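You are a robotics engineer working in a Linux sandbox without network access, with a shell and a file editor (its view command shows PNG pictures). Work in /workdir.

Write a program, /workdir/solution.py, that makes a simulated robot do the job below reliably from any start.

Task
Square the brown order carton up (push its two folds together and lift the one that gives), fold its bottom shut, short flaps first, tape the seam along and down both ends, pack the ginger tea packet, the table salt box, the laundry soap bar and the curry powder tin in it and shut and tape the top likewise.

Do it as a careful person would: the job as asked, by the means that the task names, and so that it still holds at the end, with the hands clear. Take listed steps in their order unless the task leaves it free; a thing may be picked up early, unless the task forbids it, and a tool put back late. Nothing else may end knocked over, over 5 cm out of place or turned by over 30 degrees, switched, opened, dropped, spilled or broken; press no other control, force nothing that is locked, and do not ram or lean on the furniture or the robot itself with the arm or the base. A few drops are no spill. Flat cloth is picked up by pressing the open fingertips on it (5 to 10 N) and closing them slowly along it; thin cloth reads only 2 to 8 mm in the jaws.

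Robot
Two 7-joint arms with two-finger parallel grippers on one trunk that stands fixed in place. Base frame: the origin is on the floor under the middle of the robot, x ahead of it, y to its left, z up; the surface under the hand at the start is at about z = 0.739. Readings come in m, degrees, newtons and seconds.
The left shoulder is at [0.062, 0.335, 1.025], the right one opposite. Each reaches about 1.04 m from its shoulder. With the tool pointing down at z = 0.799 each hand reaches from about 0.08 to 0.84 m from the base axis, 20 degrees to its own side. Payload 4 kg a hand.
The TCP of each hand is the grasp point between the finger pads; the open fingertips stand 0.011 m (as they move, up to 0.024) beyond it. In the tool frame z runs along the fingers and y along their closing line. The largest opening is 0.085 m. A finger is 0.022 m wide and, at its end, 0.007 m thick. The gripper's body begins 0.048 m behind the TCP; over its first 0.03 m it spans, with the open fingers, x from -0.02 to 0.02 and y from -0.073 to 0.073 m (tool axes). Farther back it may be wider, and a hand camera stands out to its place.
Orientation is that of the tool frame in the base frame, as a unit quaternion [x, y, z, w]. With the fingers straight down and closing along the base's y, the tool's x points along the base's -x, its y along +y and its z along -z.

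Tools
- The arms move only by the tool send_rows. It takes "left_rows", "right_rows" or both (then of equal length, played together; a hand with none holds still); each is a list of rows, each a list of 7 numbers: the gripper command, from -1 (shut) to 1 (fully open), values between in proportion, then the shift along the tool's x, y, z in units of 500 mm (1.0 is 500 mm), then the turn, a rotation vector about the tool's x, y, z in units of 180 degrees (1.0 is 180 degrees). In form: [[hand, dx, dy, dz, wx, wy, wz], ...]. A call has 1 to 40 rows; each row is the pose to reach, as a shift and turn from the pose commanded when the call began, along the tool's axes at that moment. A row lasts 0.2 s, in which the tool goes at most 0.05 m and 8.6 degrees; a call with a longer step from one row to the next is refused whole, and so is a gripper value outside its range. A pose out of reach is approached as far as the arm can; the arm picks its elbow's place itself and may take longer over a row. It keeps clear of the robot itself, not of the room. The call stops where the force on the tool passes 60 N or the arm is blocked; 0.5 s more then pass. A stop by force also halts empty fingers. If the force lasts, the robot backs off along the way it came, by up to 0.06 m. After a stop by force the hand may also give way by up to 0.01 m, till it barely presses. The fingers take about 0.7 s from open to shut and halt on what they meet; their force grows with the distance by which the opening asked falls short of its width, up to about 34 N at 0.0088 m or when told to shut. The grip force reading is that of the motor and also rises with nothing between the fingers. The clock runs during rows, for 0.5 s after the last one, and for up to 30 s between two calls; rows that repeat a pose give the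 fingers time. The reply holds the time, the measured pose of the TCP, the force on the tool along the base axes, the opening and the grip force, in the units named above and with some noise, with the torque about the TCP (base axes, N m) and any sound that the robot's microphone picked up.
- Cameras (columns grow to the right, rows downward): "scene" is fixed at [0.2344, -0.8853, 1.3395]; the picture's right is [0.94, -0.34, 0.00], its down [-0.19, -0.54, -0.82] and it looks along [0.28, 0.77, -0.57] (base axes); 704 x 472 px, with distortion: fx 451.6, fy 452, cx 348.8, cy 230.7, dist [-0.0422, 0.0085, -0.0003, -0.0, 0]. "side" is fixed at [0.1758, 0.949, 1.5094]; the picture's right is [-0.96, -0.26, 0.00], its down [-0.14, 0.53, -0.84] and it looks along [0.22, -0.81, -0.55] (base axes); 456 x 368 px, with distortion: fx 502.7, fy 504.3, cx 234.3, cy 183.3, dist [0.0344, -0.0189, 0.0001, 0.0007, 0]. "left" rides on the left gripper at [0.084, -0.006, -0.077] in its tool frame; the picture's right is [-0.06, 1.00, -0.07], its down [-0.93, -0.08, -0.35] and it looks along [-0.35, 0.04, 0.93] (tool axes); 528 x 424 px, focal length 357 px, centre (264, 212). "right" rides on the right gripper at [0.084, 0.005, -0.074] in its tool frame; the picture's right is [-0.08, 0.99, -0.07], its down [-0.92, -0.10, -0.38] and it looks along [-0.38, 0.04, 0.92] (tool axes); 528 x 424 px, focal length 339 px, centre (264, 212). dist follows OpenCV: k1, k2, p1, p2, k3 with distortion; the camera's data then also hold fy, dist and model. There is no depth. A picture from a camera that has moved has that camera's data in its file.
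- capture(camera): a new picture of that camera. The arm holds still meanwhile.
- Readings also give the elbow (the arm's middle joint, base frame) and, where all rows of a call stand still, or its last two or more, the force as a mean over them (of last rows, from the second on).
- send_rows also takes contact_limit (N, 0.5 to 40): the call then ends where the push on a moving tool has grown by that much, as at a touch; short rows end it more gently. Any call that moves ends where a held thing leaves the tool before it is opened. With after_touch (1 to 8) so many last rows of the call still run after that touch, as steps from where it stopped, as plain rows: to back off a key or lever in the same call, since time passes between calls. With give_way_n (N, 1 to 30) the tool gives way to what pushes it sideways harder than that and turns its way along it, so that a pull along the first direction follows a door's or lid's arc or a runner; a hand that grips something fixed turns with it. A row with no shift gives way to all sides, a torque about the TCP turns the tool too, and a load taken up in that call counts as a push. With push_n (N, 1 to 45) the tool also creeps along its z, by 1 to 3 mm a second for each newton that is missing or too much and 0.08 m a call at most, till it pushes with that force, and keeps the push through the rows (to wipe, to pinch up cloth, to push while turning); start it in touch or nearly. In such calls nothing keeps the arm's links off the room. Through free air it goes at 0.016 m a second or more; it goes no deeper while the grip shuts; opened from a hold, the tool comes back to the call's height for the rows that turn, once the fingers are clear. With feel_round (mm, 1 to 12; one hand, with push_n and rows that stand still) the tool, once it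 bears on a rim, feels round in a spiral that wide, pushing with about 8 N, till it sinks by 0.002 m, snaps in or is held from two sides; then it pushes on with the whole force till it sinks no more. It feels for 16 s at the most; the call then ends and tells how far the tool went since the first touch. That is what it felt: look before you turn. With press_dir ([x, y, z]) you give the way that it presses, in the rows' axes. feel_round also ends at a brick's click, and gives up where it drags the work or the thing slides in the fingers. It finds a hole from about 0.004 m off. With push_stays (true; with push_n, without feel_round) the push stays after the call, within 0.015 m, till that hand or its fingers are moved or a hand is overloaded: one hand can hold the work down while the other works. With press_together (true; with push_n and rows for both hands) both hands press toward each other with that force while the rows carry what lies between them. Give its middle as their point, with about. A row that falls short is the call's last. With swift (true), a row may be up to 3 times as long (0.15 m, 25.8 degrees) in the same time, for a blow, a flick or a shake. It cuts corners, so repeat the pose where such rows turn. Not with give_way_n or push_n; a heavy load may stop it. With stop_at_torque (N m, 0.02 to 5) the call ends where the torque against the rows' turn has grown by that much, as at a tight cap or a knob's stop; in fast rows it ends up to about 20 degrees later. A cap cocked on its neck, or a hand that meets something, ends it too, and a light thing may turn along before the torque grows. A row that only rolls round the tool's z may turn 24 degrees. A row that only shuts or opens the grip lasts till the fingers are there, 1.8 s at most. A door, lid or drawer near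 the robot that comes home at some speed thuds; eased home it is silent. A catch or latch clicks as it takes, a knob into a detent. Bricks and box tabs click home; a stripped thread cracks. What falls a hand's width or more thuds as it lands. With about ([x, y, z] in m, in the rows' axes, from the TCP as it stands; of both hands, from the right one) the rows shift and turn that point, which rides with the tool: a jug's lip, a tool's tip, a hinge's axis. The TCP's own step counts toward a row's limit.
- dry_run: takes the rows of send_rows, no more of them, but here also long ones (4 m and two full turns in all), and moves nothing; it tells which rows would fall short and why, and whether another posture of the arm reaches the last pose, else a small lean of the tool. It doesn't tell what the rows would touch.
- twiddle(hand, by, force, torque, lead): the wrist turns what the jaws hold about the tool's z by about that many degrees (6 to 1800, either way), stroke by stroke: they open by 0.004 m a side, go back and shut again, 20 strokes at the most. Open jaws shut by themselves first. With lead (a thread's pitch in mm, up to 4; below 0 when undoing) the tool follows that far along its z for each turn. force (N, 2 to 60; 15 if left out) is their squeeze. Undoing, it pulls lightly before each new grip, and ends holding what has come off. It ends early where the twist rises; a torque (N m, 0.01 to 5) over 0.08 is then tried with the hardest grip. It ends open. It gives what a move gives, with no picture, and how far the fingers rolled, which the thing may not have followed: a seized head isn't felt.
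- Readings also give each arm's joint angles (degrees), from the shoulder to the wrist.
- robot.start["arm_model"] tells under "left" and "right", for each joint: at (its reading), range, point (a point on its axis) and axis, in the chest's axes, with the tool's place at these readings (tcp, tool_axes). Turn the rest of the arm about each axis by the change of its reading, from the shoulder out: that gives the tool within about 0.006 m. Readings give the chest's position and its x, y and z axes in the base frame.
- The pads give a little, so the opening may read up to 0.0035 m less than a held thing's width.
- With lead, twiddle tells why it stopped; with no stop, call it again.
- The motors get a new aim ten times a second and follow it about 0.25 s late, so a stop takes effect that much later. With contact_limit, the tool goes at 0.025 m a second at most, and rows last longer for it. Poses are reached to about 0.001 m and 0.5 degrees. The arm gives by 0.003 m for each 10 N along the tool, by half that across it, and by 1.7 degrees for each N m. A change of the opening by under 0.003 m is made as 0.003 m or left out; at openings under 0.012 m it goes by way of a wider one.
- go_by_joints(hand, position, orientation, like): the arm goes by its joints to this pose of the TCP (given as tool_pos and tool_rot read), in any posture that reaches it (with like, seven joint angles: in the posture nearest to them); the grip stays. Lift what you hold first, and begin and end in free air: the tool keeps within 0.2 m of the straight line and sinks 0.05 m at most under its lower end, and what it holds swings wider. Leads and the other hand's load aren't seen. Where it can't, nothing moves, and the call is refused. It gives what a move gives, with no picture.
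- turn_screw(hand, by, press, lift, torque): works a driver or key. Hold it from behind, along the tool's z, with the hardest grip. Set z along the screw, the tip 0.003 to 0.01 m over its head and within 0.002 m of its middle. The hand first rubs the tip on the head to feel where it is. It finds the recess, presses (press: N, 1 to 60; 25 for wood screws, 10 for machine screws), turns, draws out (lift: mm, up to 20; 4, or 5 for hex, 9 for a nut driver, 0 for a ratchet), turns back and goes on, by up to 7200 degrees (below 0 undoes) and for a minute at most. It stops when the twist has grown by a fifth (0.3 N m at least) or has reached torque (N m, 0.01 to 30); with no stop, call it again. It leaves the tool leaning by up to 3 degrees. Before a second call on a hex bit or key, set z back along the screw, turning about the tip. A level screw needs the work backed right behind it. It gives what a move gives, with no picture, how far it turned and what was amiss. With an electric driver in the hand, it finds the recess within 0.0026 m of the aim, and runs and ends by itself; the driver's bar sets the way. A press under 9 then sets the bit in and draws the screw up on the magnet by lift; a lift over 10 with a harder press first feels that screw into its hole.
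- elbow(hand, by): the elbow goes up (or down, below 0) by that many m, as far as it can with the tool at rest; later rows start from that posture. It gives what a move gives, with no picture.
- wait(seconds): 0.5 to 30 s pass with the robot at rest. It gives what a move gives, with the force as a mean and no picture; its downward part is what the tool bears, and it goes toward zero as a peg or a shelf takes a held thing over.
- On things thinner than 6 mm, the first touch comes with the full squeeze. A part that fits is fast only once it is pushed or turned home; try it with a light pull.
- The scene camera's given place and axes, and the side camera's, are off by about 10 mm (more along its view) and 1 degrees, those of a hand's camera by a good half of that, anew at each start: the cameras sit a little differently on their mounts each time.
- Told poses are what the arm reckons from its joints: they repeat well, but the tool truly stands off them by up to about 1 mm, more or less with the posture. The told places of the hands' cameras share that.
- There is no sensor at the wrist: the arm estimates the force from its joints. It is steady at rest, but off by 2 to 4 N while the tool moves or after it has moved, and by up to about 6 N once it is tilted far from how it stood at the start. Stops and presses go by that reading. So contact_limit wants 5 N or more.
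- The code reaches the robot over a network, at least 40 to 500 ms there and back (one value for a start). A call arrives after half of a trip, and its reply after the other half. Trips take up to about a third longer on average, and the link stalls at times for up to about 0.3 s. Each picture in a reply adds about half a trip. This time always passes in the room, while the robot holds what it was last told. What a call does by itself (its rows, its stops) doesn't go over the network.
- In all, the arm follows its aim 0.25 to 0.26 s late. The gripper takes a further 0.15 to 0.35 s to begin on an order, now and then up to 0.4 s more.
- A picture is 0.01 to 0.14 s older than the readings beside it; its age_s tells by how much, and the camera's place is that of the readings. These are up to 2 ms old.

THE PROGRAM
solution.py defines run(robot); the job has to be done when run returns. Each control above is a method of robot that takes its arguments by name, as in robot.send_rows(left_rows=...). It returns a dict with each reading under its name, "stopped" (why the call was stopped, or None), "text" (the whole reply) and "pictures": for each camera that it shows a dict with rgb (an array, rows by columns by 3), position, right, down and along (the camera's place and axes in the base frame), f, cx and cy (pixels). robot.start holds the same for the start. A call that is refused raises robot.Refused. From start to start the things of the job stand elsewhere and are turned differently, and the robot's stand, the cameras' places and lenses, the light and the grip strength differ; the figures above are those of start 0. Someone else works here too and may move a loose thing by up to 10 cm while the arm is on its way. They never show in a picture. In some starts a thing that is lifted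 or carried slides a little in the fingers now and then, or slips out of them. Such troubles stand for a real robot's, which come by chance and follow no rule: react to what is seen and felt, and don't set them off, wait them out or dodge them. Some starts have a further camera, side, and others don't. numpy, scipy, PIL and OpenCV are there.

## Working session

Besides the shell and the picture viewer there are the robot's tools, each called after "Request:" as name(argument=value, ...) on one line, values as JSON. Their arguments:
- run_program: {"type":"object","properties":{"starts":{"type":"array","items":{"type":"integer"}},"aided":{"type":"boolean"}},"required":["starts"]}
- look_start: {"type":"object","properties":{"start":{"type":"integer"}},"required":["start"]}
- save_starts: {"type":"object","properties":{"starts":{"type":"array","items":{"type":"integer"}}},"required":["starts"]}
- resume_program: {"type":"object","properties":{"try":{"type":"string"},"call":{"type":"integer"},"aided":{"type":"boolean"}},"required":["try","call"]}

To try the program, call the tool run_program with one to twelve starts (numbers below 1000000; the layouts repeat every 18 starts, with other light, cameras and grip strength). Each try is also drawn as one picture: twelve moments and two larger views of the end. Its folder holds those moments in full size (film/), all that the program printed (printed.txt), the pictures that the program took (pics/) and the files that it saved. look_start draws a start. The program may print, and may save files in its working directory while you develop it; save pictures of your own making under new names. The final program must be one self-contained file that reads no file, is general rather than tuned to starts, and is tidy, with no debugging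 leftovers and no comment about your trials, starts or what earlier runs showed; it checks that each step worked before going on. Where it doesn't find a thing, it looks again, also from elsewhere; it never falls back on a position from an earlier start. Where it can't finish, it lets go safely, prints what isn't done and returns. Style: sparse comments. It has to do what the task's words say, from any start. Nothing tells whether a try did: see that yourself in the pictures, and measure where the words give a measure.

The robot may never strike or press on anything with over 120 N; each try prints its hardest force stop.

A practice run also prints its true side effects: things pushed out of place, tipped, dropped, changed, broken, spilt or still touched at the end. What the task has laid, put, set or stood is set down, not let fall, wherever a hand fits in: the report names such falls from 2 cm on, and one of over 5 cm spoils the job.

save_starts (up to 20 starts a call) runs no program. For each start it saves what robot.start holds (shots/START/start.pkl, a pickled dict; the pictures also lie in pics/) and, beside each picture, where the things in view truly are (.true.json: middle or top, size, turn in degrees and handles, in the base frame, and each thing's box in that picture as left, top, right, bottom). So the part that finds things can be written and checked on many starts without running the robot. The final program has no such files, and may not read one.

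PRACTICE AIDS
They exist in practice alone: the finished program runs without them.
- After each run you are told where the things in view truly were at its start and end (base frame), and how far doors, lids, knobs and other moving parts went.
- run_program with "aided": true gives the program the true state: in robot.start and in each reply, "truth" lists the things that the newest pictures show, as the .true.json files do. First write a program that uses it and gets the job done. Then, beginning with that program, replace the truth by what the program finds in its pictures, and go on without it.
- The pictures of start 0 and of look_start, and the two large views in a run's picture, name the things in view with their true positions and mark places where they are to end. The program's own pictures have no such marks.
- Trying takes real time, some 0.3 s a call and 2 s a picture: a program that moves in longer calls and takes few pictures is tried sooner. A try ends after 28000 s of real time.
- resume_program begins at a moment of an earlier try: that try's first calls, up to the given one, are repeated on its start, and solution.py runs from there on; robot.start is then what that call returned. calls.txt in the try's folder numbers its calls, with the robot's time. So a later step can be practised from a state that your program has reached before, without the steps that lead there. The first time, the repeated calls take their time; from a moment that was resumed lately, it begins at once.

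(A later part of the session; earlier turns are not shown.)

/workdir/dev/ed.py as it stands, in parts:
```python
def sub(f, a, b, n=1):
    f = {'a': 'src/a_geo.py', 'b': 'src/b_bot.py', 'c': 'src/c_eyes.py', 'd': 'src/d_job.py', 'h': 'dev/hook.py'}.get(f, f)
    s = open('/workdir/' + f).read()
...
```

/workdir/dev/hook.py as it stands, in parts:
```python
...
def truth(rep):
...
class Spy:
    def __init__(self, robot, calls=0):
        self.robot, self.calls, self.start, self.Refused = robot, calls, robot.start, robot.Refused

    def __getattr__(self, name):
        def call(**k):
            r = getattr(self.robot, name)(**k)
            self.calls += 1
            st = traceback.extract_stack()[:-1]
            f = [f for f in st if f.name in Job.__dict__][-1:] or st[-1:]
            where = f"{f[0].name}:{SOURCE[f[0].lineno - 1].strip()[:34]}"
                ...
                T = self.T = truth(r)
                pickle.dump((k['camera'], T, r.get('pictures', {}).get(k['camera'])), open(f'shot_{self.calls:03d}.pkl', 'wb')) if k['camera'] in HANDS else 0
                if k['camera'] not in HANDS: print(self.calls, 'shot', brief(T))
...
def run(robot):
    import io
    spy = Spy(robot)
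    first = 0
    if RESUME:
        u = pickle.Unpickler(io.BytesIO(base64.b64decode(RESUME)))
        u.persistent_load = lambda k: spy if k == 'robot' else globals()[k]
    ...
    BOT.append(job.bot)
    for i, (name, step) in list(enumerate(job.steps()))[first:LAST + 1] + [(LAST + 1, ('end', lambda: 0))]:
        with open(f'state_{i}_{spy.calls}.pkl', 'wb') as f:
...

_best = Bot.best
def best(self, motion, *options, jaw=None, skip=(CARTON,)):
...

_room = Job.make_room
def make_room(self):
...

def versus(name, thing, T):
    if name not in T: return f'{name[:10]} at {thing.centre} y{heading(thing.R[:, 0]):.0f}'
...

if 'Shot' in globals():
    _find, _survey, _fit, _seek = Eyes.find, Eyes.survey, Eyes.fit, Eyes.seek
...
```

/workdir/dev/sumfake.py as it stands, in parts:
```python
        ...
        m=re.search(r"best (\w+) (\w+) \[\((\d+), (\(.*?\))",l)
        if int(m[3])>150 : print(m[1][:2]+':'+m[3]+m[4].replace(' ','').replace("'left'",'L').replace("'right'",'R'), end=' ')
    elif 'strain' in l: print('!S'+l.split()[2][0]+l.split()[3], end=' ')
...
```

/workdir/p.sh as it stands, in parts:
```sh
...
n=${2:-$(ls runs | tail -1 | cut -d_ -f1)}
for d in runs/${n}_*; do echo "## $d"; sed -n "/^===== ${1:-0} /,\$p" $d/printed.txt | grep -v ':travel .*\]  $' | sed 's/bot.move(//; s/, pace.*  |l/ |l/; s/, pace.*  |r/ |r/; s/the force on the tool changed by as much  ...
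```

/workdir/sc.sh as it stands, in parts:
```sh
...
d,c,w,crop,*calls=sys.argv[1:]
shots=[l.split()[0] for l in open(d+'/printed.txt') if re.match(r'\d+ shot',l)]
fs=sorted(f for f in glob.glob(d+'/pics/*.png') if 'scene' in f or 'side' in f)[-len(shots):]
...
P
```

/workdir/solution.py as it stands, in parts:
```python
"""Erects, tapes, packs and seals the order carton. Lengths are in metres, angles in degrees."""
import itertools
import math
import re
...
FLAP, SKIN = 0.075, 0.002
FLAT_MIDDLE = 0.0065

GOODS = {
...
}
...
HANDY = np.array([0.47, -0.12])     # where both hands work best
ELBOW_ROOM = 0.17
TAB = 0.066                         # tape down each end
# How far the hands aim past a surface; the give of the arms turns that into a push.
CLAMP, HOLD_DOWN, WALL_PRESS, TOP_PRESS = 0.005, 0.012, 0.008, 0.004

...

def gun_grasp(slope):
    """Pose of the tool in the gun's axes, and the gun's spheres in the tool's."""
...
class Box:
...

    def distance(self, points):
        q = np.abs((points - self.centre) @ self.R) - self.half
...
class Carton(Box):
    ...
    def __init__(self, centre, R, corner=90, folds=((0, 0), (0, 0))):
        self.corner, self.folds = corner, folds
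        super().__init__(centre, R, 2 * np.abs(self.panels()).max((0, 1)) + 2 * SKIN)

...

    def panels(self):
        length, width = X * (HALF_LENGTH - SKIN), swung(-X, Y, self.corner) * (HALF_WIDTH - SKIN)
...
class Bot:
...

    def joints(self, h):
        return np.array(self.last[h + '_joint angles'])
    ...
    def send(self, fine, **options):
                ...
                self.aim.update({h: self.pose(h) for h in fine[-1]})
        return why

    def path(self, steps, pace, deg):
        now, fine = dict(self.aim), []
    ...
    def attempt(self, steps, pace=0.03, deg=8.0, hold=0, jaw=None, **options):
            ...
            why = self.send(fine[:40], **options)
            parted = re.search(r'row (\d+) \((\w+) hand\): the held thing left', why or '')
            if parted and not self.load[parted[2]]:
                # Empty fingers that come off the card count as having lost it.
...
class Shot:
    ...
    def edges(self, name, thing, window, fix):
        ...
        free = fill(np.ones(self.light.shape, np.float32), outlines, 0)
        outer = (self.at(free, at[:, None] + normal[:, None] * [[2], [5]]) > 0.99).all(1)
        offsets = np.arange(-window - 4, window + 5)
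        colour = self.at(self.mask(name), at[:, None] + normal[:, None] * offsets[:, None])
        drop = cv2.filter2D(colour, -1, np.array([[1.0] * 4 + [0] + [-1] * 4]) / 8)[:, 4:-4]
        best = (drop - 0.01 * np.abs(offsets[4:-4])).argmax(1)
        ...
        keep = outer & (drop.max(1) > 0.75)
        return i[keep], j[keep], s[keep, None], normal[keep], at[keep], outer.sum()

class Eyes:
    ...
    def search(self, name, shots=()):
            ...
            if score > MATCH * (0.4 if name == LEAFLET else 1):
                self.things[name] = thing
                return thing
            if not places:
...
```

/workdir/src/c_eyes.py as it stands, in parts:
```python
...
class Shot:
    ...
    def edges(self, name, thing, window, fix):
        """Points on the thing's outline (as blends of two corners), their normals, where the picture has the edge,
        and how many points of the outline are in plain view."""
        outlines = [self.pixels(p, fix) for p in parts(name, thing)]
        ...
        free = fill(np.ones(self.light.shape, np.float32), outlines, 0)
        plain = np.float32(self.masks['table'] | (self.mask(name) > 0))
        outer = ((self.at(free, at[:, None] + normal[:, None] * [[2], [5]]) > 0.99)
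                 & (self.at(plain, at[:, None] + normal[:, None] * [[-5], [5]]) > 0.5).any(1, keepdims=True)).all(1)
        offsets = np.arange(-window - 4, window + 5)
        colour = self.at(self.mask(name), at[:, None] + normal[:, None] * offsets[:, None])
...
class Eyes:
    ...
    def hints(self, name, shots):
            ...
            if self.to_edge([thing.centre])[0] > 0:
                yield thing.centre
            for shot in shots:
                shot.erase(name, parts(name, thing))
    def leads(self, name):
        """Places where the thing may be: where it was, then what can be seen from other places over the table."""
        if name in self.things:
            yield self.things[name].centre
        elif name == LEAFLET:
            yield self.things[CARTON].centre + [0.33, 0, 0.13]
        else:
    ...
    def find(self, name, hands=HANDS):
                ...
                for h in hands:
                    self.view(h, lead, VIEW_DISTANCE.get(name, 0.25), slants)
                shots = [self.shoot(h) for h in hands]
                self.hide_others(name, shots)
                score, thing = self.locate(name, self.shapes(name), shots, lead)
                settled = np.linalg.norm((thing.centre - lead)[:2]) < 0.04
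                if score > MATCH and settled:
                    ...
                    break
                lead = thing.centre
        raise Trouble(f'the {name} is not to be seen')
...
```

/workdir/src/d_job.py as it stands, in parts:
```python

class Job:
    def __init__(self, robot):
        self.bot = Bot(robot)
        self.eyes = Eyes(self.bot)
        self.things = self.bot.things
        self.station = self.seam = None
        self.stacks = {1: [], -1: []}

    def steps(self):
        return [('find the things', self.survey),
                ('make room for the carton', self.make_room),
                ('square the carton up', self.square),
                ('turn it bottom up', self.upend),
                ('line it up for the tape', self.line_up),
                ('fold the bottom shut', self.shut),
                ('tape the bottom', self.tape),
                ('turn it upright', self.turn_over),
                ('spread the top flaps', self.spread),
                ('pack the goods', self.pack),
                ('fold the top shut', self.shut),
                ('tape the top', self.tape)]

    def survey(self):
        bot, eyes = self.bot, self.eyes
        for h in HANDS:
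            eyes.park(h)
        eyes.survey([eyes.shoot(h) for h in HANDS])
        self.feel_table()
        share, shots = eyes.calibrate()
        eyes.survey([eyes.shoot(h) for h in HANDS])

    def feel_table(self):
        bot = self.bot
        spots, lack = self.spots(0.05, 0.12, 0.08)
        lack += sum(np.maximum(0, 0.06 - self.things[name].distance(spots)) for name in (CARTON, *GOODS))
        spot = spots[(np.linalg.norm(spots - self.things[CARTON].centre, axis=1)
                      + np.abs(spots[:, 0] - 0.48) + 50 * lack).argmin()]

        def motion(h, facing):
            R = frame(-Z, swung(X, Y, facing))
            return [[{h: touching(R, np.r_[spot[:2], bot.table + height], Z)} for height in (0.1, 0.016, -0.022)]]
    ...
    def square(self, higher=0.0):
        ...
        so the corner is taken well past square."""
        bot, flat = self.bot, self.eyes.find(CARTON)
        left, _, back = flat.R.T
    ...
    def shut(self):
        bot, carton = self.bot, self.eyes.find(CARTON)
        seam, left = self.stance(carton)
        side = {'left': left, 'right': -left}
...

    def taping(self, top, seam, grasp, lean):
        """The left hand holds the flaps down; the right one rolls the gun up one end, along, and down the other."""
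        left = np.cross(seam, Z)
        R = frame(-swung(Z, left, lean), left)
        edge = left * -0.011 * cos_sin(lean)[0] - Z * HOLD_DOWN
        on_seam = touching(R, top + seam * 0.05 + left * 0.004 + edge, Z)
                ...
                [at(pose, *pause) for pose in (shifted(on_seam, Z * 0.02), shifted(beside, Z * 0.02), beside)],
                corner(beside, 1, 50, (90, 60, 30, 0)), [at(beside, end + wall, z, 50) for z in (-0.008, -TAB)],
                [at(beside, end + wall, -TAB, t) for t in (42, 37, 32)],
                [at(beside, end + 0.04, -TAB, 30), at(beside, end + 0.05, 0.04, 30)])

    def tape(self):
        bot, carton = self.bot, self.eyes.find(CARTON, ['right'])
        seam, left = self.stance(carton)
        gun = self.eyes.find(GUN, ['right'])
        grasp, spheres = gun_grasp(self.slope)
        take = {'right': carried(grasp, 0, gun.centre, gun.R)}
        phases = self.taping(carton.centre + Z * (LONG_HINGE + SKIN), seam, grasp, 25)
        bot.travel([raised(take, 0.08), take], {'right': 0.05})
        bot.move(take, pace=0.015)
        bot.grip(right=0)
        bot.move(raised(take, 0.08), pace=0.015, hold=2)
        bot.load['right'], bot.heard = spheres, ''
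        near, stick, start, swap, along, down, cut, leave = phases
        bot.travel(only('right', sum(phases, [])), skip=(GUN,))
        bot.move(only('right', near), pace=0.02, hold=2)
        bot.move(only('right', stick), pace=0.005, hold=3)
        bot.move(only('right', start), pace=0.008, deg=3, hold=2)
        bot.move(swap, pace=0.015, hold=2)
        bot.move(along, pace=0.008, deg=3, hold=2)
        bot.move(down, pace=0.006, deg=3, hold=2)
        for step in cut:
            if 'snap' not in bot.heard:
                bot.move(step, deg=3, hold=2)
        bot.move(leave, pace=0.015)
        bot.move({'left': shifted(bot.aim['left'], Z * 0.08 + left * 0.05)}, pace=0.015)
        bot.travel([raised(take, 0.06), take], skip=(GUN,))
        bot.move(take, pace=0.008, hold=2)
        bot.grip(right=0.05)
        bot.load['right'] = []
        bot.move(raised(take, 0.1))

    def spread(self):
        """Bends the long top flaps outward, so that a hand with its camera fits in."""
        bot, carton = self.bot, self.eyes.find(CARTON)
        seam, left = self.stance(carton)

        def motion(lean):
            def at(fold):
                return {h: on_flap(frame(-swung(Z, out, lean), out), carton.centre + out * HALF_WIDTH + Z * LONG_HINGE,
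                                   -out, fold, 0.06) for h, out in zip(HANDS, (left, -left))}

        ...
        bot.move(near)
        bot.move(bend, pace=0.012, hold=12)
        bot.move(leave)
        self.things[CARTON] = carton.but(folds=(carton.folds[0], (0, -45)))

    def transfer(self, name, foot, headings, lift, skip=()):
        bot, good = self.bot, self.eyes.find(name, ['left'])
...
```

```bash
cd /workdir && python3 - <<'E'
exec(open('dev/ed.py').read())
sub('c','''        plain = np.float32(self.masks['table'] | (self.mask(name) > 0))
        outer = ((self.at(free, at[:, None] + normal[:, None] * [[2], [5]]) > 0.99)
                 & (self.at(plain, at[:, None] + normal[:, None] * [[-5], [5]]) > 0.5).any(1, keepdims=True)).all(1)
''','''        outer = (self.at(free, at[:, None] + normal[:, None] * [[2], [5]]) > 0.99).all(1)
        plain = np.float32(self.masks['table'] | self.masks[name])
        hidden = (self.at(plain, at[:, None] + normal[:, None] * [[-5], [5]]) < 0.5).all(1)
''')
sub('c',"at[keep], outer.sum()","at[keep], (outer * (1 - 0.7 * hidden)).sum()")
sub('c',"and how many points of the outline are in plain view.","and how many such points there ought to be.")
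sub('c',"                    self.things[name] = thing\n                    return thing","                    self.things[name], self.otherwise = thing, self.otherwise * (name != CARTON)\n                    return thing")

s=open('src/d_job.py').read()
def part(a,b): return s[s.index('    def '+a+'('):s.index('    def '+b+'(')]
new='''

class Job:
    def __init__(self, robot):
        self.bot = Bot(robot)
        self.eyes = Eyes(self.bot)
        self.things = self.bot.things
        self.station = self.seam = self.slope = self.gun_place = None
        self.heights = itertools.cycle((0, 0.002, -0.002))
        self.loose = list(GOODS)
        self.stacks = {1: [], -1: []}
        self.taped = [False, False]

    @property
    def carton(self):
        return self.things[CARTON]

    def steps(self):
        """What is to be done, how, and how to tell that it is done."""
        return [('find the things', self.survey, lambda: self.seam is not None),
                ('move the goods aside', self.make_room, lambda: not self.in_the_way()),
                ('draw the carton in', self.draw_in, lambda: self.placed(2, X)),
                ('square the carton up', self.square, lambda: self.carton.corner > 70),
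                ('turn it bottom up', lambda: self.tumble(0), lambda: self.carton.R[2, 2] < -0.5),
                ('line it up', self.line_up, lambda: self.placed(0, self.seam)),
                ('shut and tape the bottom', self.seal, self.sealed),
                ('turn it upright', lambda: self.tumble(1), lambda: self.carton.R[2, 2] > 0.5),
                ('line it up again', self.line_up, lambda: self.placed(0, self.seam)),
                ('spread the top flaps', self.spread, lambda: self.carton.folds[1][1] < -25),
                ('pack the goods', self.pack, lambda: not self.loose),
                ('shut and tape the top', self.seal, self.sealed)]

    def achieve(self, action, done):
        for _ in range(TRIES):
            if done():
                return
            try:
                action()
            except Trouble as trouble:
                print(f'Setback: {trouble}')
                self.withdraw()
            if self.seam is not None:
                self.eyes.find(CARTON)
        require(done(), f'{TRIES} tries did not do it')

    def withdraw(self):
        bot = self.bot
        for h in HANDS[::-1]:
            p, R = bot.aim[h]
            if p[2] < bot.table + 0.24:
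                bot.attempt({h: (p + (Z - R[:, 2]) * 0.045, R)}, pace=0.015)
        for h in HANDS[::-1]:
            self.eyes.park(h)

    def expect(self, *cartons):
        """The next look tells whether the carton has become one of these or is as it was."""
        self.things[CARTON], *self.eyes.otherwise = *cartons, self.carton

    def placed(self, axis, way):
        return (np.linalg.norm((self.carton.centre - self.station)[:2]) < 0.025
                and abs(self.carton.R[:, axis] @ way) > cos_sin(8)[0])

    def sealed(self):
        return self.taped[self.carton.upper] and self.carton.folds[self.carton.upper][1] > 78

    def survey(self):
        bot, eyes = self.bot, self.eyes
        self.things.pop(CARTON, None)
        eyes.look_round()
        flat = next(eyes.leads(CARTON), None)
        require(flat, f'the {CARTON} is not to be seen')
        self.things[CARTON] = flat
        (above, on), = bot.best(lambda facing: [[self.on_flat('left', facing, z) for z in (0.12, 0)]],
                                range(-120, 121, 30), jaw=SHUT)
        bot.travel([above, on], SHUT)
        self.level(self.feel(on, 0.02))
        bot.move(above)
        eyes.calibrate()
        eyes.look_round()
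        eyes.find(CARTON, ['right'])
        for name in (LEAFLET, GUN):
            eyes.find(name, ['right'])
        eyes.park('right')
        for name in GOODS:
            eyes.find(name, ['left'])
        self.choose_station()

    def on_flat(self, h, facing, height):
        """Shut fingertips over that hand's end of the flat carton."""
        out = self.carton.R[:, 0] * self.bot.arm[h].side
        point = np.r_[(self.carton.centre + out * 0.13)[:2], self.bot.table + FLAT_TOP[h] + height]
        return {h: touching(frame(-swung(Z, out, 8), swung(X, Y, facing)), point, Z)}

    def feel(self, step, doubt):
        """How much higher than expected the hand meets what lies under it."""
        bot, (h,) = self.bot, step
        bot.move(raised(step, doubt), pace=0.02, hold=2)
        require(bot.attempt(raised(step, -doubt - 0.004), pace=0.0015, contact_limit=7), 'the table is not to be felt')
        rise = bot.pose(h)[0][2] - step[h][0][2]
        bot.move(raised(step, rise + 0.005), hold=1)
        bot.settle(h, bot.aim[h])
        return rise

    def level(self, rise):
        self.bot.table += rise
        for thing in self.things.values():
            thing.centre = thing.centre + Z * rise

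    def spots(self, edge, leaflet, gun):
        """Places on the table, and how much each lacks of that room to its edges, the leaflet and the tape gun."""
        grid = np.array([(x, y, self.bot.table + 0.02)
                         for x in np.arange(0.28, 0.76, 0.01) for y in np.arange(-0.4, 0.55, 0.01)])
        return grid, (np.maximum(0, edge - self.eyes.to_edge(grid))
                      + np.maximum(0, leaflet - self.things[LEAFLET].distance(grid))
                      + np.maximum(0, gun - self.things[GUN].distance(grid)))

    def choose_station(self):
        """Settles where the carton is worked on, which way its seam runs, and how the tape gun is held."""
        bot = self.bot
        spots, lack = self.spots(0.14, 0.21, 0.24)
        off = np.linalg.norm(spots[:, :2] - HANDY, axis=1) / 0.1
        self.station = spots[(off ** 3 + (lack / 0.005) ** 2).argmin()]
        tops = [np.r_[self.station[:2], bot.table + height] for height in (0.105, 0.18)]
        gun = self.things[GUN]

        def strain(choice):
            seam, slope = choice
            grasp = gun_grasp(slope)[0]
            return (sum(bot.rate(sum(self.taping(top, seam, grasp), []), SHUT, (CARTON, *GOODS)) for top in tops)
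                    + bot.rate({'right': carried(grasp, 0, gun.centre, gun.R)}, SHUT, (GUN, CARTON)))

        seams = [swung(X, Y, deg) for deg in range(170, 226, 5)]
        self.seam, self.slope = min(itertools.product(seams, (100, 90, 80, 70)), key=strain)

    def crowding(self, name, points, room):
        """How much these points lack of that room to the work, the flat carton and the other goods."""
        work = Box(self.station, np.eye(3), WORK_AREA)
        boxes = [work, self.carton] + [self.things[good] for good in GOODS if good != name]
        return sum(np.maximum(0, room - box.distance(points)) for box in boxes)

    def in_the_way(self):
        return [name for name in GOODS if self.crowding(name, self.things[name].spine(), 0.055).any()]

    def make_room(self):
        todo = self.in_the_way()
        while todo:
            name = self.easiest(todo)
            good = self.eyes.find(name, ['left'])
            spots, lack = self.spots(0.06, 0.13, 0.12)
            lack += self.crowding(name, spots, 0.1)
            spot = spots[(np.linalg.norm(spots - good.centre, axis=1) - spots[:, 1] * 0.5 + 100 * lack).argmin()]
            self.transfer(name, np.r_[spot[:2], self.bot.table], range(-180, 180, 45), 0.07)
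            todo.remove(name)

    def draw_in(self):
        """Slides the flat carton under both hands' fingertips to the station."""
        bot, flat = self.bot, self.carton
        goal, yaw = np.r_[self.station[:2], flat.centre[2]], -heading(flat.R[:, 2])

        def motion(h, facing):
            def at(s, height):
                to = flat.centre + s * (goal - flat.centre)
                return {h: carried(self.on_flat(h, facing, height)[h], flat.centre, to, turn(Z, yaw * s * s))}

            return [at(0, 0.1), at(0, 0.01)], [at(s, -DRAG) for s in np.linspace(0, 1, 9)], [at(1, 0.1)]

        phases = near, slide, leave = bot.each(motion, range(-180, 180, 30), jaw=SHUT)
        bot.travel(sum(phases, []), SHUT)
        bot.move(near)
        bot.move(slide, pace=0.008, deg=3)
        bot.move(leave)
        self.things[CARTON] = flat.but(centre=goal, R=turn(Z, yaw) @ flat.R)

    def square(self):
        """The folds give only where the fingers' edges meet them at the height of the crease. Card springs back,
        so the corner is taken well past square."""
        bot, flat = self.bot, self.carton
        left, _, back = flat.R.T
        half, wall = HALF_LENGTH - SKIN, 2 * (HALF_WIDTH - SKIN)
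        base = np.r_[flat.centre[:2], bot.table] + left * cos_sin(flat.corner)[0] * wall / 2
        rise = dict.fromkeys(HANDS, 0.0)

        def foot(corner):
            return base - left * np.interp(corner, [30, 90], [0, cos_sin(flat.corner)[0] * wall / 2])

        def at(tilt, camera, corner, squeeze=0.0, press=0.005, away=0.0):
            up = swung(Z, -back, tilt * min(1, (corner - 2) / 40))
            R = frame(-swung(up, left, np.interp(corner, [30, 95], [6, 35])), left)
            prop = foot(corner) + left * (half + 2 * SKIN * cos_sin(corner)[1] - squeeze + away) + Z * (0.0016 + away)
            edge = foot(corner) - left * (half - squeeze) + Z * SKIN + swung(-left, Z, corner) * (wall - press)
            S = frame(-swung(up, -left, np.interp(corner, [30, 90], [10, 4])), back * camera)
            poses = touching(R, prop, left, Z), (edge - S @ [0, -np.sign(S[:, 1] @ left) * OPEN / 2, tip_length(OPEN)], S)
            return {h: shifted(pose, Z * rise[h]) for h, pose in zip(HANDS, poses)}

        def motion(*style):
            ready = at(*style, flat.corner, -0.012, 0)
            return ([raised(ready, 0.1)], [ready], [at(*style, flat.corner, 0.005, 0)],
                    [at(*style, 30, squeeze, 0) for squeeze in np.arange(0.006, 0.035, 0.004) if flat.corner < 20],
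                    [at(*style, corner) for corner in range(45, 101, 5) if corner > flat.corner],
                    [at(*style, 100, away=0.15)], [at(*style, corner, away=0.15) for corner in range(104, 134, 4)],
                    [at(*style, corner, 0, 0.002, 0.15) for corner in range(124, 75, -8)] + [at(*style, 74, 0, -0.06, 0.15)])

        jaw, styles = {'left': 0, 'right': OPEN}, ((0, -12, 12, 24), (1, -1))
        phases = bot.best(motion, *styles, jaw=jaw)
        bot.travel(sum(phases, []), jaw)
        self.eyes.confirm(CARTON, HANDS)
        if flat.corner < 20:
            felt = [self.feel(raised(only(h, phases[1])[0], -OFF_TABLE[h]), 0.006) for h in HANDS]
            self.level(np.mean(felt))
            rise.update(zip(HANDS, felt + np.array([0.5, 1]) * next(self.heights)))
        above, ready, touch, pushes, lift, leave, crease, ease = bot.best(motion, *styles, jaw=jaw)
        bot.move(ready, pace=0.015)
        self.expect(*(flat.but(centre=foot(corner) + swung(-left, Z, corner) * wall / 2 + Z * 2 * SKIN, corner=corner)
                      for corner in (84, 60, 35)))
        bot.move(touch, pace=0.003, hold=1)
        for push in pushes:
            bot.move(push, pace=0.01, hold=2)
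            if sum((bot.pose(h)[0] - pushes[0][h][0]) @ swung(left, -Z, 12) * bot.arm[h].side for h in HANDS) < 0.015:
                break
            if push is pushes[-1] or bot.force('left') @ left > 38:
                bot.move(touch + ready + above, pace=0.01)
                raise Trouble('the folds do not give')
        bot.move(lift, pace=0.01)
        bot.move(leave)
        bot.move(crease, pace=0.012, hold=14)
        bot.move(ease)

    def tumble(self, axis):
        """Clamps the carton between both hands and gives it a quarter turn about one of its level axes."""
        bot, carton = self.bot, self.carton
        side = carton.R[:, axis] * np.sign(carton.R[1, axis])
        ahead = np.cross(side, Z)
        yaw = turn(Z, 90 - heading(side))
        after = carton.but(R=yaw @ turn(side, 90) @ carton.R, corner=90)
        corners = after.panels().reshape(-1, 3)

        def place(roll, lift):
            R = yaw @ turn(side, roll)
            return np.r_[self.station[:2], bot.table + lift - (corners @ (R @ carton.R)[2]).min()], R

        def motion(h, roll, slope):
            n, up = side * bot.arm[h].side, swung(Z, ahead, roll)

            def clamp(apart, to=carton.centre, R=np.eye(3)):
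                pose = touching(frame(-swung(n, up, slope), -up), carton.centre + n * (half + apart), n, gap=OPEN)
                return {h: carried(pose, carton.centre, to, R)}

            return ([raised(clamp(0.04), 0.06), clamp(0.03)], [clamp(-CLAMP)],
                    [raised(clamp(-CLAMP), 0.025)] + [clamp(-CLAMP, *place(r, 0.025)) for r in range(0, 91, 10)],
                    [clamp(apart, *place(90, 0.001)) for apart in (-CLAMP, 0.02)], [clamp(0.045, *place(90, 0.06))])

        half = (HALF_LENGTH, HALF_WIDTH)[axis] + SKIN
        phases = near, close, carry, release, leave = bot.each(motion, range(-70, 1, 10), (15, 25, 40, 55), jaw=WIDE)
        bot.travel(sum(phases, []), WIDE)
        bot.move(near)
        bot.move(close, pace=0.005, hold=2)
        self.expect(after.but(centre=place(90, 0)[0]))
        why = bot.attempt(carry, pace=0.015, deg=5)
        if why:
            bot.move(carry[:1] + close + near[::-1], pace=0.01, deg=5)
            raise Trouble(why)
        bot.move(release, pace=0.005)
        bot.move(leave)

    def line_up(self):
        """Pinches both short flaps and turns the carton, held square, till its seam runs the way the tape will."""
        bot, carton = self.bot, self.carton
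        end = carton.R[:, 0] * np.sign(carton.R[:, 0] @ (self.seam + Y))
        wall = carton.R @ swung(-X, Y, carton.corner)
        skew, yaw = wrap(heading(carton.R[:, 1]) - heading(wall)), wrap(heading(self.seam) - heading(end))
        goal = np.r_[self.station[:2], carton.centre[2]]
        jaw = dict.fromkeys(HANDS, 0.035)

        def motion(h, camera, lean):
            def at(s):
                R = turn(Z, s * (yaw + skew)) @ frame(-swung(Z, wall, lean), wall * camera)
                out = turn(Z, s * yaw) @ end * bot.arm[h].side
                tip = carton.centre + s * (goal - carton.centre) + out * HALF_LENGTH + Z * (SHORT_HINGE + FLAP - 0.028)
                return {h: (tip - R[:, 2] * tip_length(0), R)}

            return ([raised(at(0), 0.06), at(0)], [raised(at(s), 0.006) for s in np.linspace(0, 1, 13)] + [at(1)],
                    [raised(at(1), 0.06)])

        phases = near, carry, leave = bot.each(motion, (1, -1), range(-30, 31, 15), jaw=jaw)
        bot.travel(sum(phases, []), jaw)
        bot.move(near, pace=0.015, contact_limit=BUMP)
        bot.grip(**SHUT)
        self.expect(carton.but(centre=goal, R=turn(Z, yaw) @ carton.R, corner=90))
        try:
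            require(all(bot.gap(h) > 0.0003 for h in HANDS), 'the fingers missed a flap')
            bot.move(carry, pace=0.015, deg=5)
        finally:
            bot.grip(**jaw)
        bot.move(leave)

    def stance(self):
        """The way that the tape runs along the standing carton, and the way to the robot's left across it."""
        seam = self.carton.R[:, 0] * np.sign(self.carton.R[:, 0] @ self.seam)
        return seam, np.cross(seam, Z)

    def seal(self):
        carton, lean = self.carton, self.carton.folds[self.carton.upper][1]
        self.taped[carton.upper] = False
        if lean < 25:
            self.fold_short_flaps()
        self.fold_long_flaps()
        self.tape()
        self.taped[carton.upper] = True

    def fold_short_flaps(self):
        """Ends with the open right hand holding both of them down."""
        bot, carton = self.bot, self.carton
        seam, left = self.stance()

        def short(R, out, fold, reach, aside, **fingers):
            hinge = carton.centre + out * HALF_LENGTH + Z * SHORT_HINGE + aside
            return on_flap(R, hinge, out, fold, reach, **fingers)

        def motion(camera, lean, veer):
            spanning = frame(-swung(Z, -left, lean), -left * camera)
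            outer = -np.sign(spanning[:, 1] @ seam)
            leaning = frame(-swung(Z, swung(seam, left, veer), 35), seam)

            def at(near, far):
                return {'left': short(leaning, seam, near, np.interp(near, [0, 55], [0.055, 0.03]), 0),
                        'right': short(spanning, -seam, far, 0.058, -left * 0.02, gap=OPEN, finger=outer)}

            folding = [at(min(96, max(fold, 1.5 * fold)), fold) for fold in [*range(-16, 90, 8), 94]]
            gone = {**folding[-1], 'left': shifted(folding[-1]['left'], Z * 0.12 + seam * 0.09)}
            return [raised(at(-25, -25), 0.07), at(-25, -25)], folding, [gone]

        jaw = {'left': 0, 'right': OPEN}
        phases = near, folding, gone = bot.best(motion, (1, -1), (0, 8), (0, 25), jaw=jaw)
        bot.travel(sum(phases, []), jaw)
        bot.move(near)
        bot.move(folding, pace=0.012, hold=2)
        bot.insist(folding[-1], hold=8)
        bot.move(only('left', gone))
        bot.insist({'right': folding[-1]['right']})
        require(within(bot.pose('right'), folding[-1]['right'], 0.007), 'the short flaps do not go down')

    def fold_long_flaps(self):
        """Ends with the left hand on the seam, holding both of them down."""
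        bot, carton = self.bot, self.carton
        seam, left = self.stance()

        def motion(h, lean, camera):
            out = left * bot.arm[h].side
            R, hinge = frame(-swung(Z, out, lean), out * camera), carton.centre + out * HALF_WIDTH + Z * LONG_HINGE
            folding = [on_flap(R, hinge, out, fold, 0.055) for fold in range(0, 91, 10)]
            start = shifted(folding[0], out * 0.085 - Z * 0.012)
            phases = [shifted(start, Z * 0.06), start], folding + [shifted(folding[-1], -Z * HOLD_DOWN)]
            return [[{**bot.aim, h: pose} for pose in phase] for phase in phases]

        self.eyes.otherwise = [carton.folded(90, 50)]
        for h in HANDS:
            near, folding = (only(h, phase) for phase in bot.best(motion, [h], (25, 35, 45), (1, -1), jaw={h: 0}))
            bot.travel(near + folding, SHUT)
            bot.move(near)
            bot.move(folding, pace=0.012, hold=8)
            if h == 'left':
                bot.move({'right': shifted(bot.aim['right'], Z * 0.11)}, pace=0.015)
            require(abs(bot.pose(h)[0][2] - folding[-2][h][0][2]) < 0.007, f'the {h} flap does not lie down')

        hold = self.taping(carton.top(), seam, gun_grasp(self.slope)[0])[0][0]['left']
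        bot.move([{'left': shifted(bot.aim['left'], Z * 0.005)}, {'left': shifted(hold, Z * (HOLD_DOWN + 0.001))},
                  {'left': hold}], pace=0.006, deg=4, hold=2)
        bot.move({'right': shifted(bot.aim['right'], Z * 0.08 - left * 0.05)}, pace=0.015)
        self.things[CARTON] = carton.folded(90, 90)

'''+part('taping','tape').replace(', grasp, lean):',', grasp):').replace('left, lean), left)','left, 25), left)').replace('cos_sin(lean)','cos_sin(25)')+'''    def tape(self):
        bot, eyes = self.bot, self.eyes
        eyes.otherwise = []
        carton = eyes.find(CARTON, ['right'])
        eyes.otherwise = [carton.folded(90, 50)]
        seam, left = self.stance()
        gun = eyes.find(GUN, ['right'])
        self.gun_place = self.gun_place or gun
        grasp, spheres = gun_grasp(self.slope)
        self.pick(GUN, {'right': carried(grasp, 0, gun.centre, gun.R)}, 0.05, 0, spheres)
        try:
            self.roll_tape(self.taping(carton.top(), seam, grasp))
        finally:
            if bot.load['right']:
                roller = bot.aim['right'][0] + bot.aim['right'][1] @ spheres[1][:3]
                away = seam * np.sign((roller - carton.centre) @ seam) * 0.035
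                bot.move([{'right': shifted(bot.aim['right'], away + Z * rise)} for rise in (0.005, 0.11)], pace=0.015)
                bot.move({'left': shifted(bot.aim['left'], Z * 0.08 + left * 0.05)}, pace=0.015)
                self.put(GUN, {'right': carried(grasp, 0, self.gun_place.centre, self.gun_place.R)}, 0.07, 0.05)
                self.things[GUN], self.gun_place = self.gun_place, None

    def roll_tape(self, phases):
        """The tape is heard to rip off the roll while it is laid, and to snap when it is cut."""
        bot = self.bot
        near, stick, start, swap, along, down, cut = phases

        def lay(steps, rips):
            bot.heard = ''
            bot.move(steps, pace=0.004, deg=3, hold=2)
            require(bot.heard.count('rip') >= rips, 'the tape does not stick')

        require(abs(bot.gap('right') - 0.022) < 0.005, f'the {GUN} sits askew in the fingers')
        bot.travel(only('right', sum(phases, [])), skip=(GUN,))
        bot.move(only('right', near), pace=0.02, hold=2)
        lay(only('right', stick + start), 2)
        bot.move(swap, pace=0.015, hold=2)
        lay(along, 4)
        lay(down, 1)
        bot.heard = ''
        for step in cut:
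            bot.move(step, deg=3, hold=2)
            if 'snap' in bot.heard:
                return
        raise Trouble('the tape was not cut')

'''+part('spread','transfer').replace("self.eyes.find(CARTON)","self.carton").replace("self.stance(carton)","self.stance()").replace("        self.things[CARTON] = carton.but(folds=(carton.folds[0], (0, -45)))\n","").replace("        bot.move(bend,","        self.expect(carton.folded(0, -45))\n        bot.move(bend,")+'''    def pick(self, name, take, opening, squeeze, spheres):
        bot, (h,) = self.bot, take
        bot.travel([raised(take, 0.09), take], {h: opening})
        self.eyes.confirm(name, [h])
        bot.move(take, pace=0.015, contact_limit=BUMP)
        bot.grip(**{h: squeeze})
        if not bot.holds(h):
            bot.grip(**{h: opening})
            raise Trouble(f'the fingers missed the {name}')
        bot.load[h] = spheres
        bot.move(raised(take, 0.07), pace=0.015, hold=2)

    def put(self, name, place, height, opening):
        bot, (h,) = self.bot, place
        bot.travel([raised(place, height), place], skip=(name,))
        bot.attempt(raised(place, -0.001), pace=0.01, contact_limit=BUMP)
        if bot.pose(h)[0][2] > place[h][0][2] + 0.02:
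            bot.move(raised(place, height), pace=0.015)
            raise Trouble(f'something is in the way of the {name}')
        bot.load[h] = []
        bot.grip(**{h: opening})
        bot.move(raised(place, height), pace=0.015)

    def grasp(self, name, h, twist, lean):
        good = self.things[name]
        camera = turn(Z, twist) @ good.R[:, 0]
        R = frame(-swung(Z, -camera, lean), camera)
        return {h: (good.centre + Z * (good.half[2] - 0.021) - R[:, 2] * tip_length(2 * good.half[1]), R)}

    def easiest(self, names):
        def effort(name):
            jaw = dict.fromkeys(HANDS, 2 * self.things[name].half[1] + 0.014)
            return min(self.bot.rate(self.grasp(name, h, twist, 0), jaw, (name,)) for h in HANDS for twist in twists(name))

        return min(names, key=effort)

    def transfer(self, name, foot, headings, lift, skip=()):
        bot, good = self.bot, self.things[name]
        width, goal = 2 * good.half[1], foot + Z * good.half[2]
        opening = width + 0.014

        def motion(h, twist, lean, facing):
            take = self.grasp(name, h, twist, lean)
            place = {h: carried(take[h], good.centre, goal, turn(Z, facing - heading(take[h][1][:, 0])))}
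            return [raised(take, 0.07), take], [raised(place, lift), place]

        (_, take), (_, place) = bot.best(motion, HANDS, twists(name), (0, 5, 10), headings,
                                         jaw=dict.fromkeys(HANDS, opening), skip=(name, *skip))
        h, = take
        self.eyes.park(other(h))
        self.pick(name, take, opening, width - 0.003, [(x, 0, 0.02, 0.032) for x in (-0.03, 0, 0.03)])
        try:
            self.put(name, place, lift, width + 0.007)
        finally:
            if bot.load[h]:
                self.put(name, take, 0.07, width + 0.007)
        self.things[name] = good.but(centre=goal, R=place[h][1] @ take[h][1].T @ good.R)

    def pack(self):
        """Two stacks of two, crosswise: the tallest thing shares one with the lowest, and the tin bears nothing."""
        while self.loose:
            order = sorted(GOODS, key=lambda good: self.things[good].half[2])
            mate = dict(zip(order, order[::-1]))
            name = self.easiest([good for good in self.loose if good != TIN or mate[TIN] not in self.loose])
            end = min(self.stacks, key=lambda e: (self.stacks[e] != [mate[name]], len(self.stacks[e])))
            self.eyes.find(name, ['left'])
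            seam, left = self.stance()
            height = 4 * SKIN + sum(2 * self.things[good].half[2] for good in self.stacks[end])
            foot = np.r_[(self.carton.centre + seam * end * 0.039)[:2], self.bot.table + height]
            self.transfer(name, foot, (heading(left), heading(-left)), 0.21 - height, (CARTON, *self.stacks[end]))
            if self.eyes.find(CARTON).but(folds=((90, 90), (0, 0))).distance(self.things[name].centre) < 0:
                self.loose.remove(name)
                self.stacks[end].append(name)


def run(robot):
    job = Job(robot)
    steps = job.steps()
    for k, (task, action, done) in enumerate(steps):
        try:
            job.achieve(action, done)
        except (Trouble, robot.Refused) as trouble:
            print(f'Could not {task} ({trouble}). Not done: ' + ', '.join(step[0] for step in steps[k:]) + '.')
            with contextlib.suppress(Trouble, robot.Refused):
                job.withdraw()
            return
    print('The carton is packed and sealed.')
'''
open('src/d_job.py','w').write(new)
sub('d','''                [at(beside, end + wall, -TAB, t) for t in (42, 37, 32)],
                [at(beside, end + 0.04, -TAB, 30), at(beside, end + 0.05, 0.04, 30)])''','''                [at(beside, end + wall, -TAB, tilt) for tilt in (47, 42, 37, 32)])''')
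sub('d',"corner(beside, 1, 50, (90, 60, 30, 0)), [at(beside, end + wall, z, 50)","corner(beside, 1, 55, (90, 60, 30, 0)), [at(beside, end + wall, z, 55)")
sub('a',"import itertools\n","import contextlib\nimport itertools\n")
sub('a',"FLAT_MIDDLE = 0.0065\n","FLAT_MIDDLE, FLAT_TOP = 0.0065, {'left': 0.0097, 'right': 0.0132}\n")
sub('a',"ELBOW_ROOM = 0.17\nTAB = 0.066  ","WORK_AREA = (0.30, 0.50, 0.4)\nOFF_TABLE = {'left': 0.0016, 'right': 0.006}    # of the fingertips, as they push the folds\nTRIES = 5\nTAB = 0.045  ")
sub('a',"CLAMP, HOLD_DOWN, WALL_PRESS, TOP_PRESS = 0.005, 0.012, 0.008, 0.004","DRAG, CLAMP, HOLD_DOWN, WALL_PRESS, TOP_PRESS = 0.006, 0.005, 0.011, 0.008, 0.004\nBUMP = 10                           # newtons")
sub('a','''def gun_grasp(slope):''','''def twists(name):
    return range(0, 360, 20 if name == TIN else 180)


def gun_grasp(slope):''')
sub('a','''    def distance(self, points):''','''    def spine(self):
        return self.centre + np.outer((-1, 0, 1), self.R[:, 0] * (self.half[0] - self.half[1]))

    def distance(self, points):''')
sub('a','''        self.corner, self.folds = corner, folds
''','''        self.corner, self.folds, self.upper = corner, folds, int(R[2, 2] > 0)
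''')
sub('a','''    def panels(self):''','''    def folded(self, *upper):
        return self.but(folds=[upper if end == self.upper else fold for end, fold in enumerate(self.folds)])

    def top(self):
        return self.centre + Z * (LONG_HINGE + SKIN)

    def panels(self):''')
sub('b','''    def joints(self, h):''','''    def holds(self, h):
        return self.gap(h) > self.jaw[h] + 0.0005 and self.last[h + '_grip_force'] > 3

    def joints(self, h):''')
sub('b','''        return why

    def path''','''        for h in HANDS:
            if self.load[h] and not self.holds(h):
                self.load[h] = []
                raise Trouble(f'the {h} hand lost what it held')
        return why

    def path''')
sub('b','''            if parted and not self.load[parted[2]]:''','''            if parted:''')
sub('b',r"row (\d+) \((\w+) hand\)",r"row (\d+) \(\w+ hand\)")
sub('c',"                yield thing.centre\n","                yield thing\n")
sub('c',"            yield self.things[name].centre\n","            yield self.things[name]\n")
sub('c',"            yield self.things[CARTON].centre + [0.33, 0, 0.13]","            yield self.shapes(name)[0].but(centre=self.things[CARTON].centre + [0.33, 0, 0.13])")
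sub('c',"self.view(h, lead, VIEW","self.view(h, lead.centre, VIEW")
sub('c',"shots, lead)\n                settled = np.linalg.norm((thing.centre - lead)[:2])","shots, lead.centre)\n                settled = np.linalg.norm((thing.centre - lead.centre)[:2])")
sub('c',"lead = thing.centre","lead = thing")
sub('c','"""Places where the thing may be: where it was, then what can be seen from other places over the table."""','"""Guesses at the thing\'s pose: where it was, then what is seen from other places over the table."""')

# hook
h=open('dev/hook.py').read()
a=h.index("    for i, (name, step)"); b=h.index("_best = Bot.best")
h=h[:a]+'''    for i, (name, action, done) in list(enumerate(job.steps()))[first:LAST + 1] + [(min(LAST + 1, 12), ('end', 0, lambda: 1))]:
        job.eyes.overview = []
        with open(f'state_{i}_{spy.calls}.pkl', 'wb') as f:
            Keep(f).dump((spy.calls, i, job))
        print('=====', i, name, 'call', spy.calls, 'cpu', round(time.process_time()))
        try:
            job.achieve(action, done)
        except Exception:
            print('FAILED', traceback.format_exc()[-700:])
            break
    spy.capture(camera='scene')
    sys.stdout = sys.__stdout__
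    print('reached', i, name, 'setbacks', OUT.getvalue().count('Setback'))
    open('log.txt', 'w').write(OUT.getvalue())
    pickle.dump((spy.first, job.eyes.top), open('first.pkl', 'wb'))


'''+h[b:]
h=h.replace("    import io\n    spy = Spy(robot)\n","    import io\n    spy = Spy(robot)\n    sys.__stdout__ = sys.stdout\n    OUT = sys.stdout = io.StringIO()\n")
h=h.replace("robot, calls, robot.start, robot.Refused\n","robot, calls, robot.start, robot.Refused\n        self.first, self.T = truth(robot.start), {}\n")
h=h.replace("            self.calls += 1\n","            self.calls += 1\n            self.first = {**truth(r), **self.first}\n")
h=h.replace("T, r.get('pictures', {}).get(k['camera'])), open","T, r.get('pictures', {}).get(k['camera'])), open")
a=h.index("_room = Job.make_room"); b=h.index("def versus")
h=h[:a]+'''_room = Job.choose_station
def choose_station(self):
    _room(self)
    print('   station', self.station, round(heading(self.seam)) % 360, self.slope, 'flat', self.things[CARTON].centre, 'in the way', len(self.in_the_way()))
Job.choose_station = choose_station
_feel = Job.feel
def feel(self, *a):
    r = _feel(self, *a)
    print('   felt', round(r * 1000, 1), 'table', round(self.bot.table + r, 4), 'true', self.bot.robot.first.get(TIN, {}).get('foot_top_z'))
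    return r
Job.feel = feel


'''+h[b:]
a=h.index("if 'Shot' in globals()")
h=h[:a]+'''
_find, _fit, _seek, _confirm = Eyes.find, Eyes.fit, Eyes.seek, Eyes.confirm
LOG = []
def find(self, name, *a, **k):
    LOG.clear()
    old = self.things.get(name)
    try:
        return _find(self, name, *a, **k)
    finally:
        t = self.things.get(name)
        print('   find', self.bot.robot.calls, ' '.join(LOG), t and versus(name, t, self.bot.robot.T), old and f'moved {((t.centre - old.centre) * 1000).round()[:2]} {angle(t.R, old.R):.0f}')
def confirm(self, name, *a):
    LOG.clear()
    try:
        return _confirm(self, name, *a)
    finally:
        print('   confirm', self.bot.robot.calls, name[:10], ' '.join(LOG))
def fit(self, name, thing, shots, **k):
    r = _fit(self, name, thing, shots, **k)
    LOG.append(f'f{r[0] * 100:.0f}' + f'/{np.linalg.norm(r[1].centre - thing.centre) * 1000:.0f}' * (sys._getframe(1).f_code.co_name == 'confirm'))
    if k: print('   calibrated', round(r[0], 2), *[(f[:3] * 1000).round(1).tolist() + np.degrees(f[3:]).round(2).tolist() for f in self.fix.values()], versus(name, r[1], self.bot.robot.T)[10:45], 'tint', np.round([*self.tint.values()], 2).ravel())
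    return r
def seek(self, *a, **k):
    r = _seek(self, *a, **k)
    LOG.append(f's{r[0] * 100:.0f}')
    return r
Eyes.find, Eyes.fit, Eyes.seek, Eyes.confirm = find, fit, seek, confirm
'''
open('dev/hook.py','w').write(h)
sub('d',"self.heights = itertools.cycle((0, 0.002, -0.002))","self.pushes = 0")
sub('d',"* next(self.heights)))","* (0, 0.002, -0.002)[self.pushes % 3]))\n            self.pushes += 1")
E
sed -i 's#\$d/printed.txt#$d/log.txt#' p.sh; sed -i "s#/printed.txt#/log.txt#" sc.sh
cat > dev/fake.py <<'E'
# offline kinematic stand-in: python3 dev/fake.py START...
import sys, pickle, os, numpy as np, json, glob, itertools, subprocess
sys.path.insert(0, '/workdir/dev')
from lay import things
from scipy.spatial.transform import Rotation
S = globals()
subprocess.run(['/workdir/mk.py','-o',f'dev/_sol{sys.argv[1]}.py'])
exec(compile(open(f'/workdir/dev/_sol{sys.argv[1]}.py').read(), 'solution.py', 'exec')); os.remove(f'/workdir/dev/_sol{sys.argv[1]}.py')
class Fake:
    class Refused(Exception): pass
    def __init__(s, n):
        s.start = pickle.load(open(f'/workdir/shots/{n}/start.pkl', 'rb'))
        s.T = things(n)
        c = np.array(s.T[CARTON]['centre'])
        e = c[0] - 0.126 - max(0.02, c[0] - 0.53)
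        s.top = np.float32([[e, c[1] - 0.72], [e + 0.7, c[1] - 0.72], [e + 0.7, c[1] + 0.57], [e, c[1] + 0.57]])
        f = f'/workdir/keep/first_{n % 18}.pkl'
        if os.path.exists(f):
            T, s.top = pickle.load(open(f, 'rb'))
            dz = c[2] - T[CARTON]['centre'][2]
            for k in (GUN, LEAFLET):
                if k in T: s.T[k] = {**T[k], 'centre': np.add(T[k]['centre'], Z * dz)}
        s.T.setdefault(GUN, dict(name=GUN, centre=(c + [0.03, -0.43, 0.027]).tolist(), yaw=10, size=GUN_SIZE))
        s.T.setdefault(LEAFLET, dict(name=LEAFLET, centre=(c + [0.35, -0.07, 0.13]).tolist(), yaw=-90, size=[0.42, 0.193, 0.265]))
        s.r = dict(s.start); s.r['stopped'] = None; s.r['heard'] = ''
        s.arm = {h: Arm(h, s.start) for h in HANDS}
    def capture(s, camera): return {}
    def send_rows(s, **k):
        r = s.r = dict(s.r)
        for h in HANDS:
            if h + '_rows' in k:
                p, R = np.array(r[h + '_tool_pos']), Rotation.from_quat(r[h + '_tool_rot']).as_matrix()
                P = [(p, R)] + [(p + R @ np.array(w[1:4]) * 0.5, R @ Rotation.from_rotvec(np.array(w[4:]) * np.pi).as_matrix()) for w in k[h + '_rows']]
                cost, q, _ = s.arm[h].plan(P, np.array(r[h + '_joint angles']))
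                if cost > 400: print('   !! strain', h, round(cost), q[0].round(), q[-1].round())
                r[h + '_tool_pos'], r[h + '_tool_rot'], r[h + '_joint angles'] = P[-1][0], Rotation.from_matrix(P[-1][1]).as_quat(), q[-1]
                r[h + '_finger_gap'] = (k[h + '_rows'][-1][0] + 1) * 0.0425
                n = len(P)
        r['t'] += 0.2 * n + 0.6
        r['heard'] = 'snap' * (sys._getframe(6).f_code.co_name == 'roll_tape')
        return r
def require(*a): pass
Bot.holds = lambda *a: True
Job.feel = lambda *a: 0.0
Eyes.confirm = lambda *a: 0
def ffind(self, name, hands=HANDS):
    for h in hands: self.view(h, self.things[name].centre, VIEW_DISTANCE.get(name, 0.25), (35, 45) if name == LEAFLET else (25, 35) if len(hands) == 2 else (0, 12, 25, 40))
    return self.things[name]
Eyes.find = ffind
def fsurvey(self):
    F = self.bot.robot.robot; T = F.T
    t = T[CARTON]; u = -turn(Z, t['yaw'])[:, 0]
    self.bot.table = t['foot_top_z'][0]; self.eyes.top = F.top
    self.things[CARTON] = Carton(np.array(t['centre']) - u * 0.0765 + [0, 0, 0.004], frame(np.cross(u, Z), u), 2)
    for n in (GUN, *GOODS): self.things[n] = Box(T[n]['centre'], turn(Z, T[n]['yaw']), T[n]['size'])
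    t = T[LEAFLET]; b = turn(Z, t['yaw'])[:, 1]; b = b * np.sign(b[0])
    self.things[LEAFLET] = Box(np.array(t['centre']) - b * 0.03, frame(swung(Z, b, 27), b), (0.004, 0.42, 0.297))
    for h in HANDS: self.eyes.park(h)
    self.choose_station()
Job.survey = fsurvey
os.makedirs('/tmp/fk' + sys.argv[1], exist_ok=True); os.chdir('/tmp/fk' + sys.argv[1])
for n in sys.argv[1:]:
    print('########', n); BOT.clear()
    run(Fake(int(n))); print(open('log.txt').read())
E
sed -i 's/m\[1\]\[:2\]/m[1].replace("fold_","")[:3]/' dev/sumfake.py
cat > fk.sh <<'E'
#!/bin/bash
export OMP_NUM_THREADS=1 OPENBLAS_NUM_THREADS=1
a=("$@"); n=$(( (${#a[@]}+1)/2 ))
python3 dev/fake.py ${a[@]:0:n} > /tmp/f1.txt 2>&1 &
: > /tmp/f2.txt; [ ${#a[@]} -gt 1 ] && python3 dev/fake.py ${a[@]:n} > /tmp/f2.txt 2>&1; wait
cat /tmp/f1.txt /tmp/f2.txt > /tmp/f.txt; python3 dev/sumfake.py < /tmp/f.txt
E
chmod +x fk.sh; time ./fk.sh 0 1 5 7 15 16 11 17
```

```text
0 [ 0.47  -0.12   0.759] 205 90 flat [ 0.459 -0.33   0.744] in the way 2
    !Wl5566 !Wr1094 !Wr1247 tum:157(L,-20,55) tra:1525(L,180,5,-65) tra:281(L,0,0,-65) sho:240(1,8,25) lon:202(L,35,1) 
1 [ 0.41  -0.12   0.759] 215 70 flat [ 0.37  -0.193  0.745] in the way 2
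    dra:774(R,-150) !Sr419 !Sr777 !Wl43729 sho:5140(1,8,25) !Wr3350 lon:1712(L,25,1) !Wl1316 !Wr1369 tum:274(L,0,55) tra:214(L,180,0,-55) tra:248(R,0,10,-55) sho:7298(1,8,25) !Wr2820 lon:1659(L,25,1) 
5 [ 0.4  -0.12  0.75] 220 70 flat [ 0.372 -0.213  0.736] in the way 3
    !Wr4644 !Wl54888 sho:22103(1,8,25) !Wl2887 lon:1731(L,25,1) !Wl2992 !Wr1978 tum:504(L,0,55) tum:162(L,-20,55) tra:1505(L,0,0,-50) tra:281(L,0,0,-50) sho:28449(1,8,25) !Wl2711 lon:1714(L,25,1) !Wl1896 
7 [ 0.55  -0.12   0.764] 190 90 flat [ 0.712 -0.267  0.75 ] in the way 3
    dra:14941(L,-180) !Wl15085 !Sl14943 !Sl14943 !Sl11040 squ:441(24,1) squ:441(24,1) !Wr4859 tra:1585(R,0,10,100) !Wr2099 !Wr2782 tra:316(L,240,10,-80) sho:240(1,8,0) 
15 [ 0.47  -0.12   0.759] 205 70 flat [ 0.347 -0.258  0.745] in the way 4
    !Wl5586 !Wr2598 tum:157(L,-20,55) tra:1524(L,180,5,-65) tra:281(L,100,0,-65) sho:240(1,8,25) lon:185(L,35,1) 
16 [ 0.55  -0.12   0.751] 185 100 flat [ 0.582 -0.244  0.737] in the way 3
    !Wl32114 dra:17382(L,-30) !Wl17470 !Sl17370 !Sl17370 !Sl13897 !Wr2971 tra:1640(L,0,10,-90) tra:552(R,240,10,90) !Wr1149 !Sr985 !Sr985 sho:240(1,8,0) 
11 [ 0.49  -0.12   0.768] 200 90 flat [ 0.482 -0.283  0.754] in the way 3
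    squ:321(24,1) squ:321(24,1) !Wl3634 !Wr1106 !Wr1353 tra:1540(L,180,5,-70) tra:281(L,220,10,-70) sho:240(1,8,25) 
17 [ 0.51  -0.12   0.764] 195 100 flat [ 0.54  -0.065  0.75 ] in the way 0
    tum:946(R,-50,55) !Sr745 !Sr945 !Wl2299 !Wr904 !Wr5079 tum:1288(R,-40,55) tra:183(L,180,5,-75) tra:540(L,0,10,-75) sho:240(1,8,25) 
real	0m40.013s
user	1m17.032s
sys	0m0.540s
```

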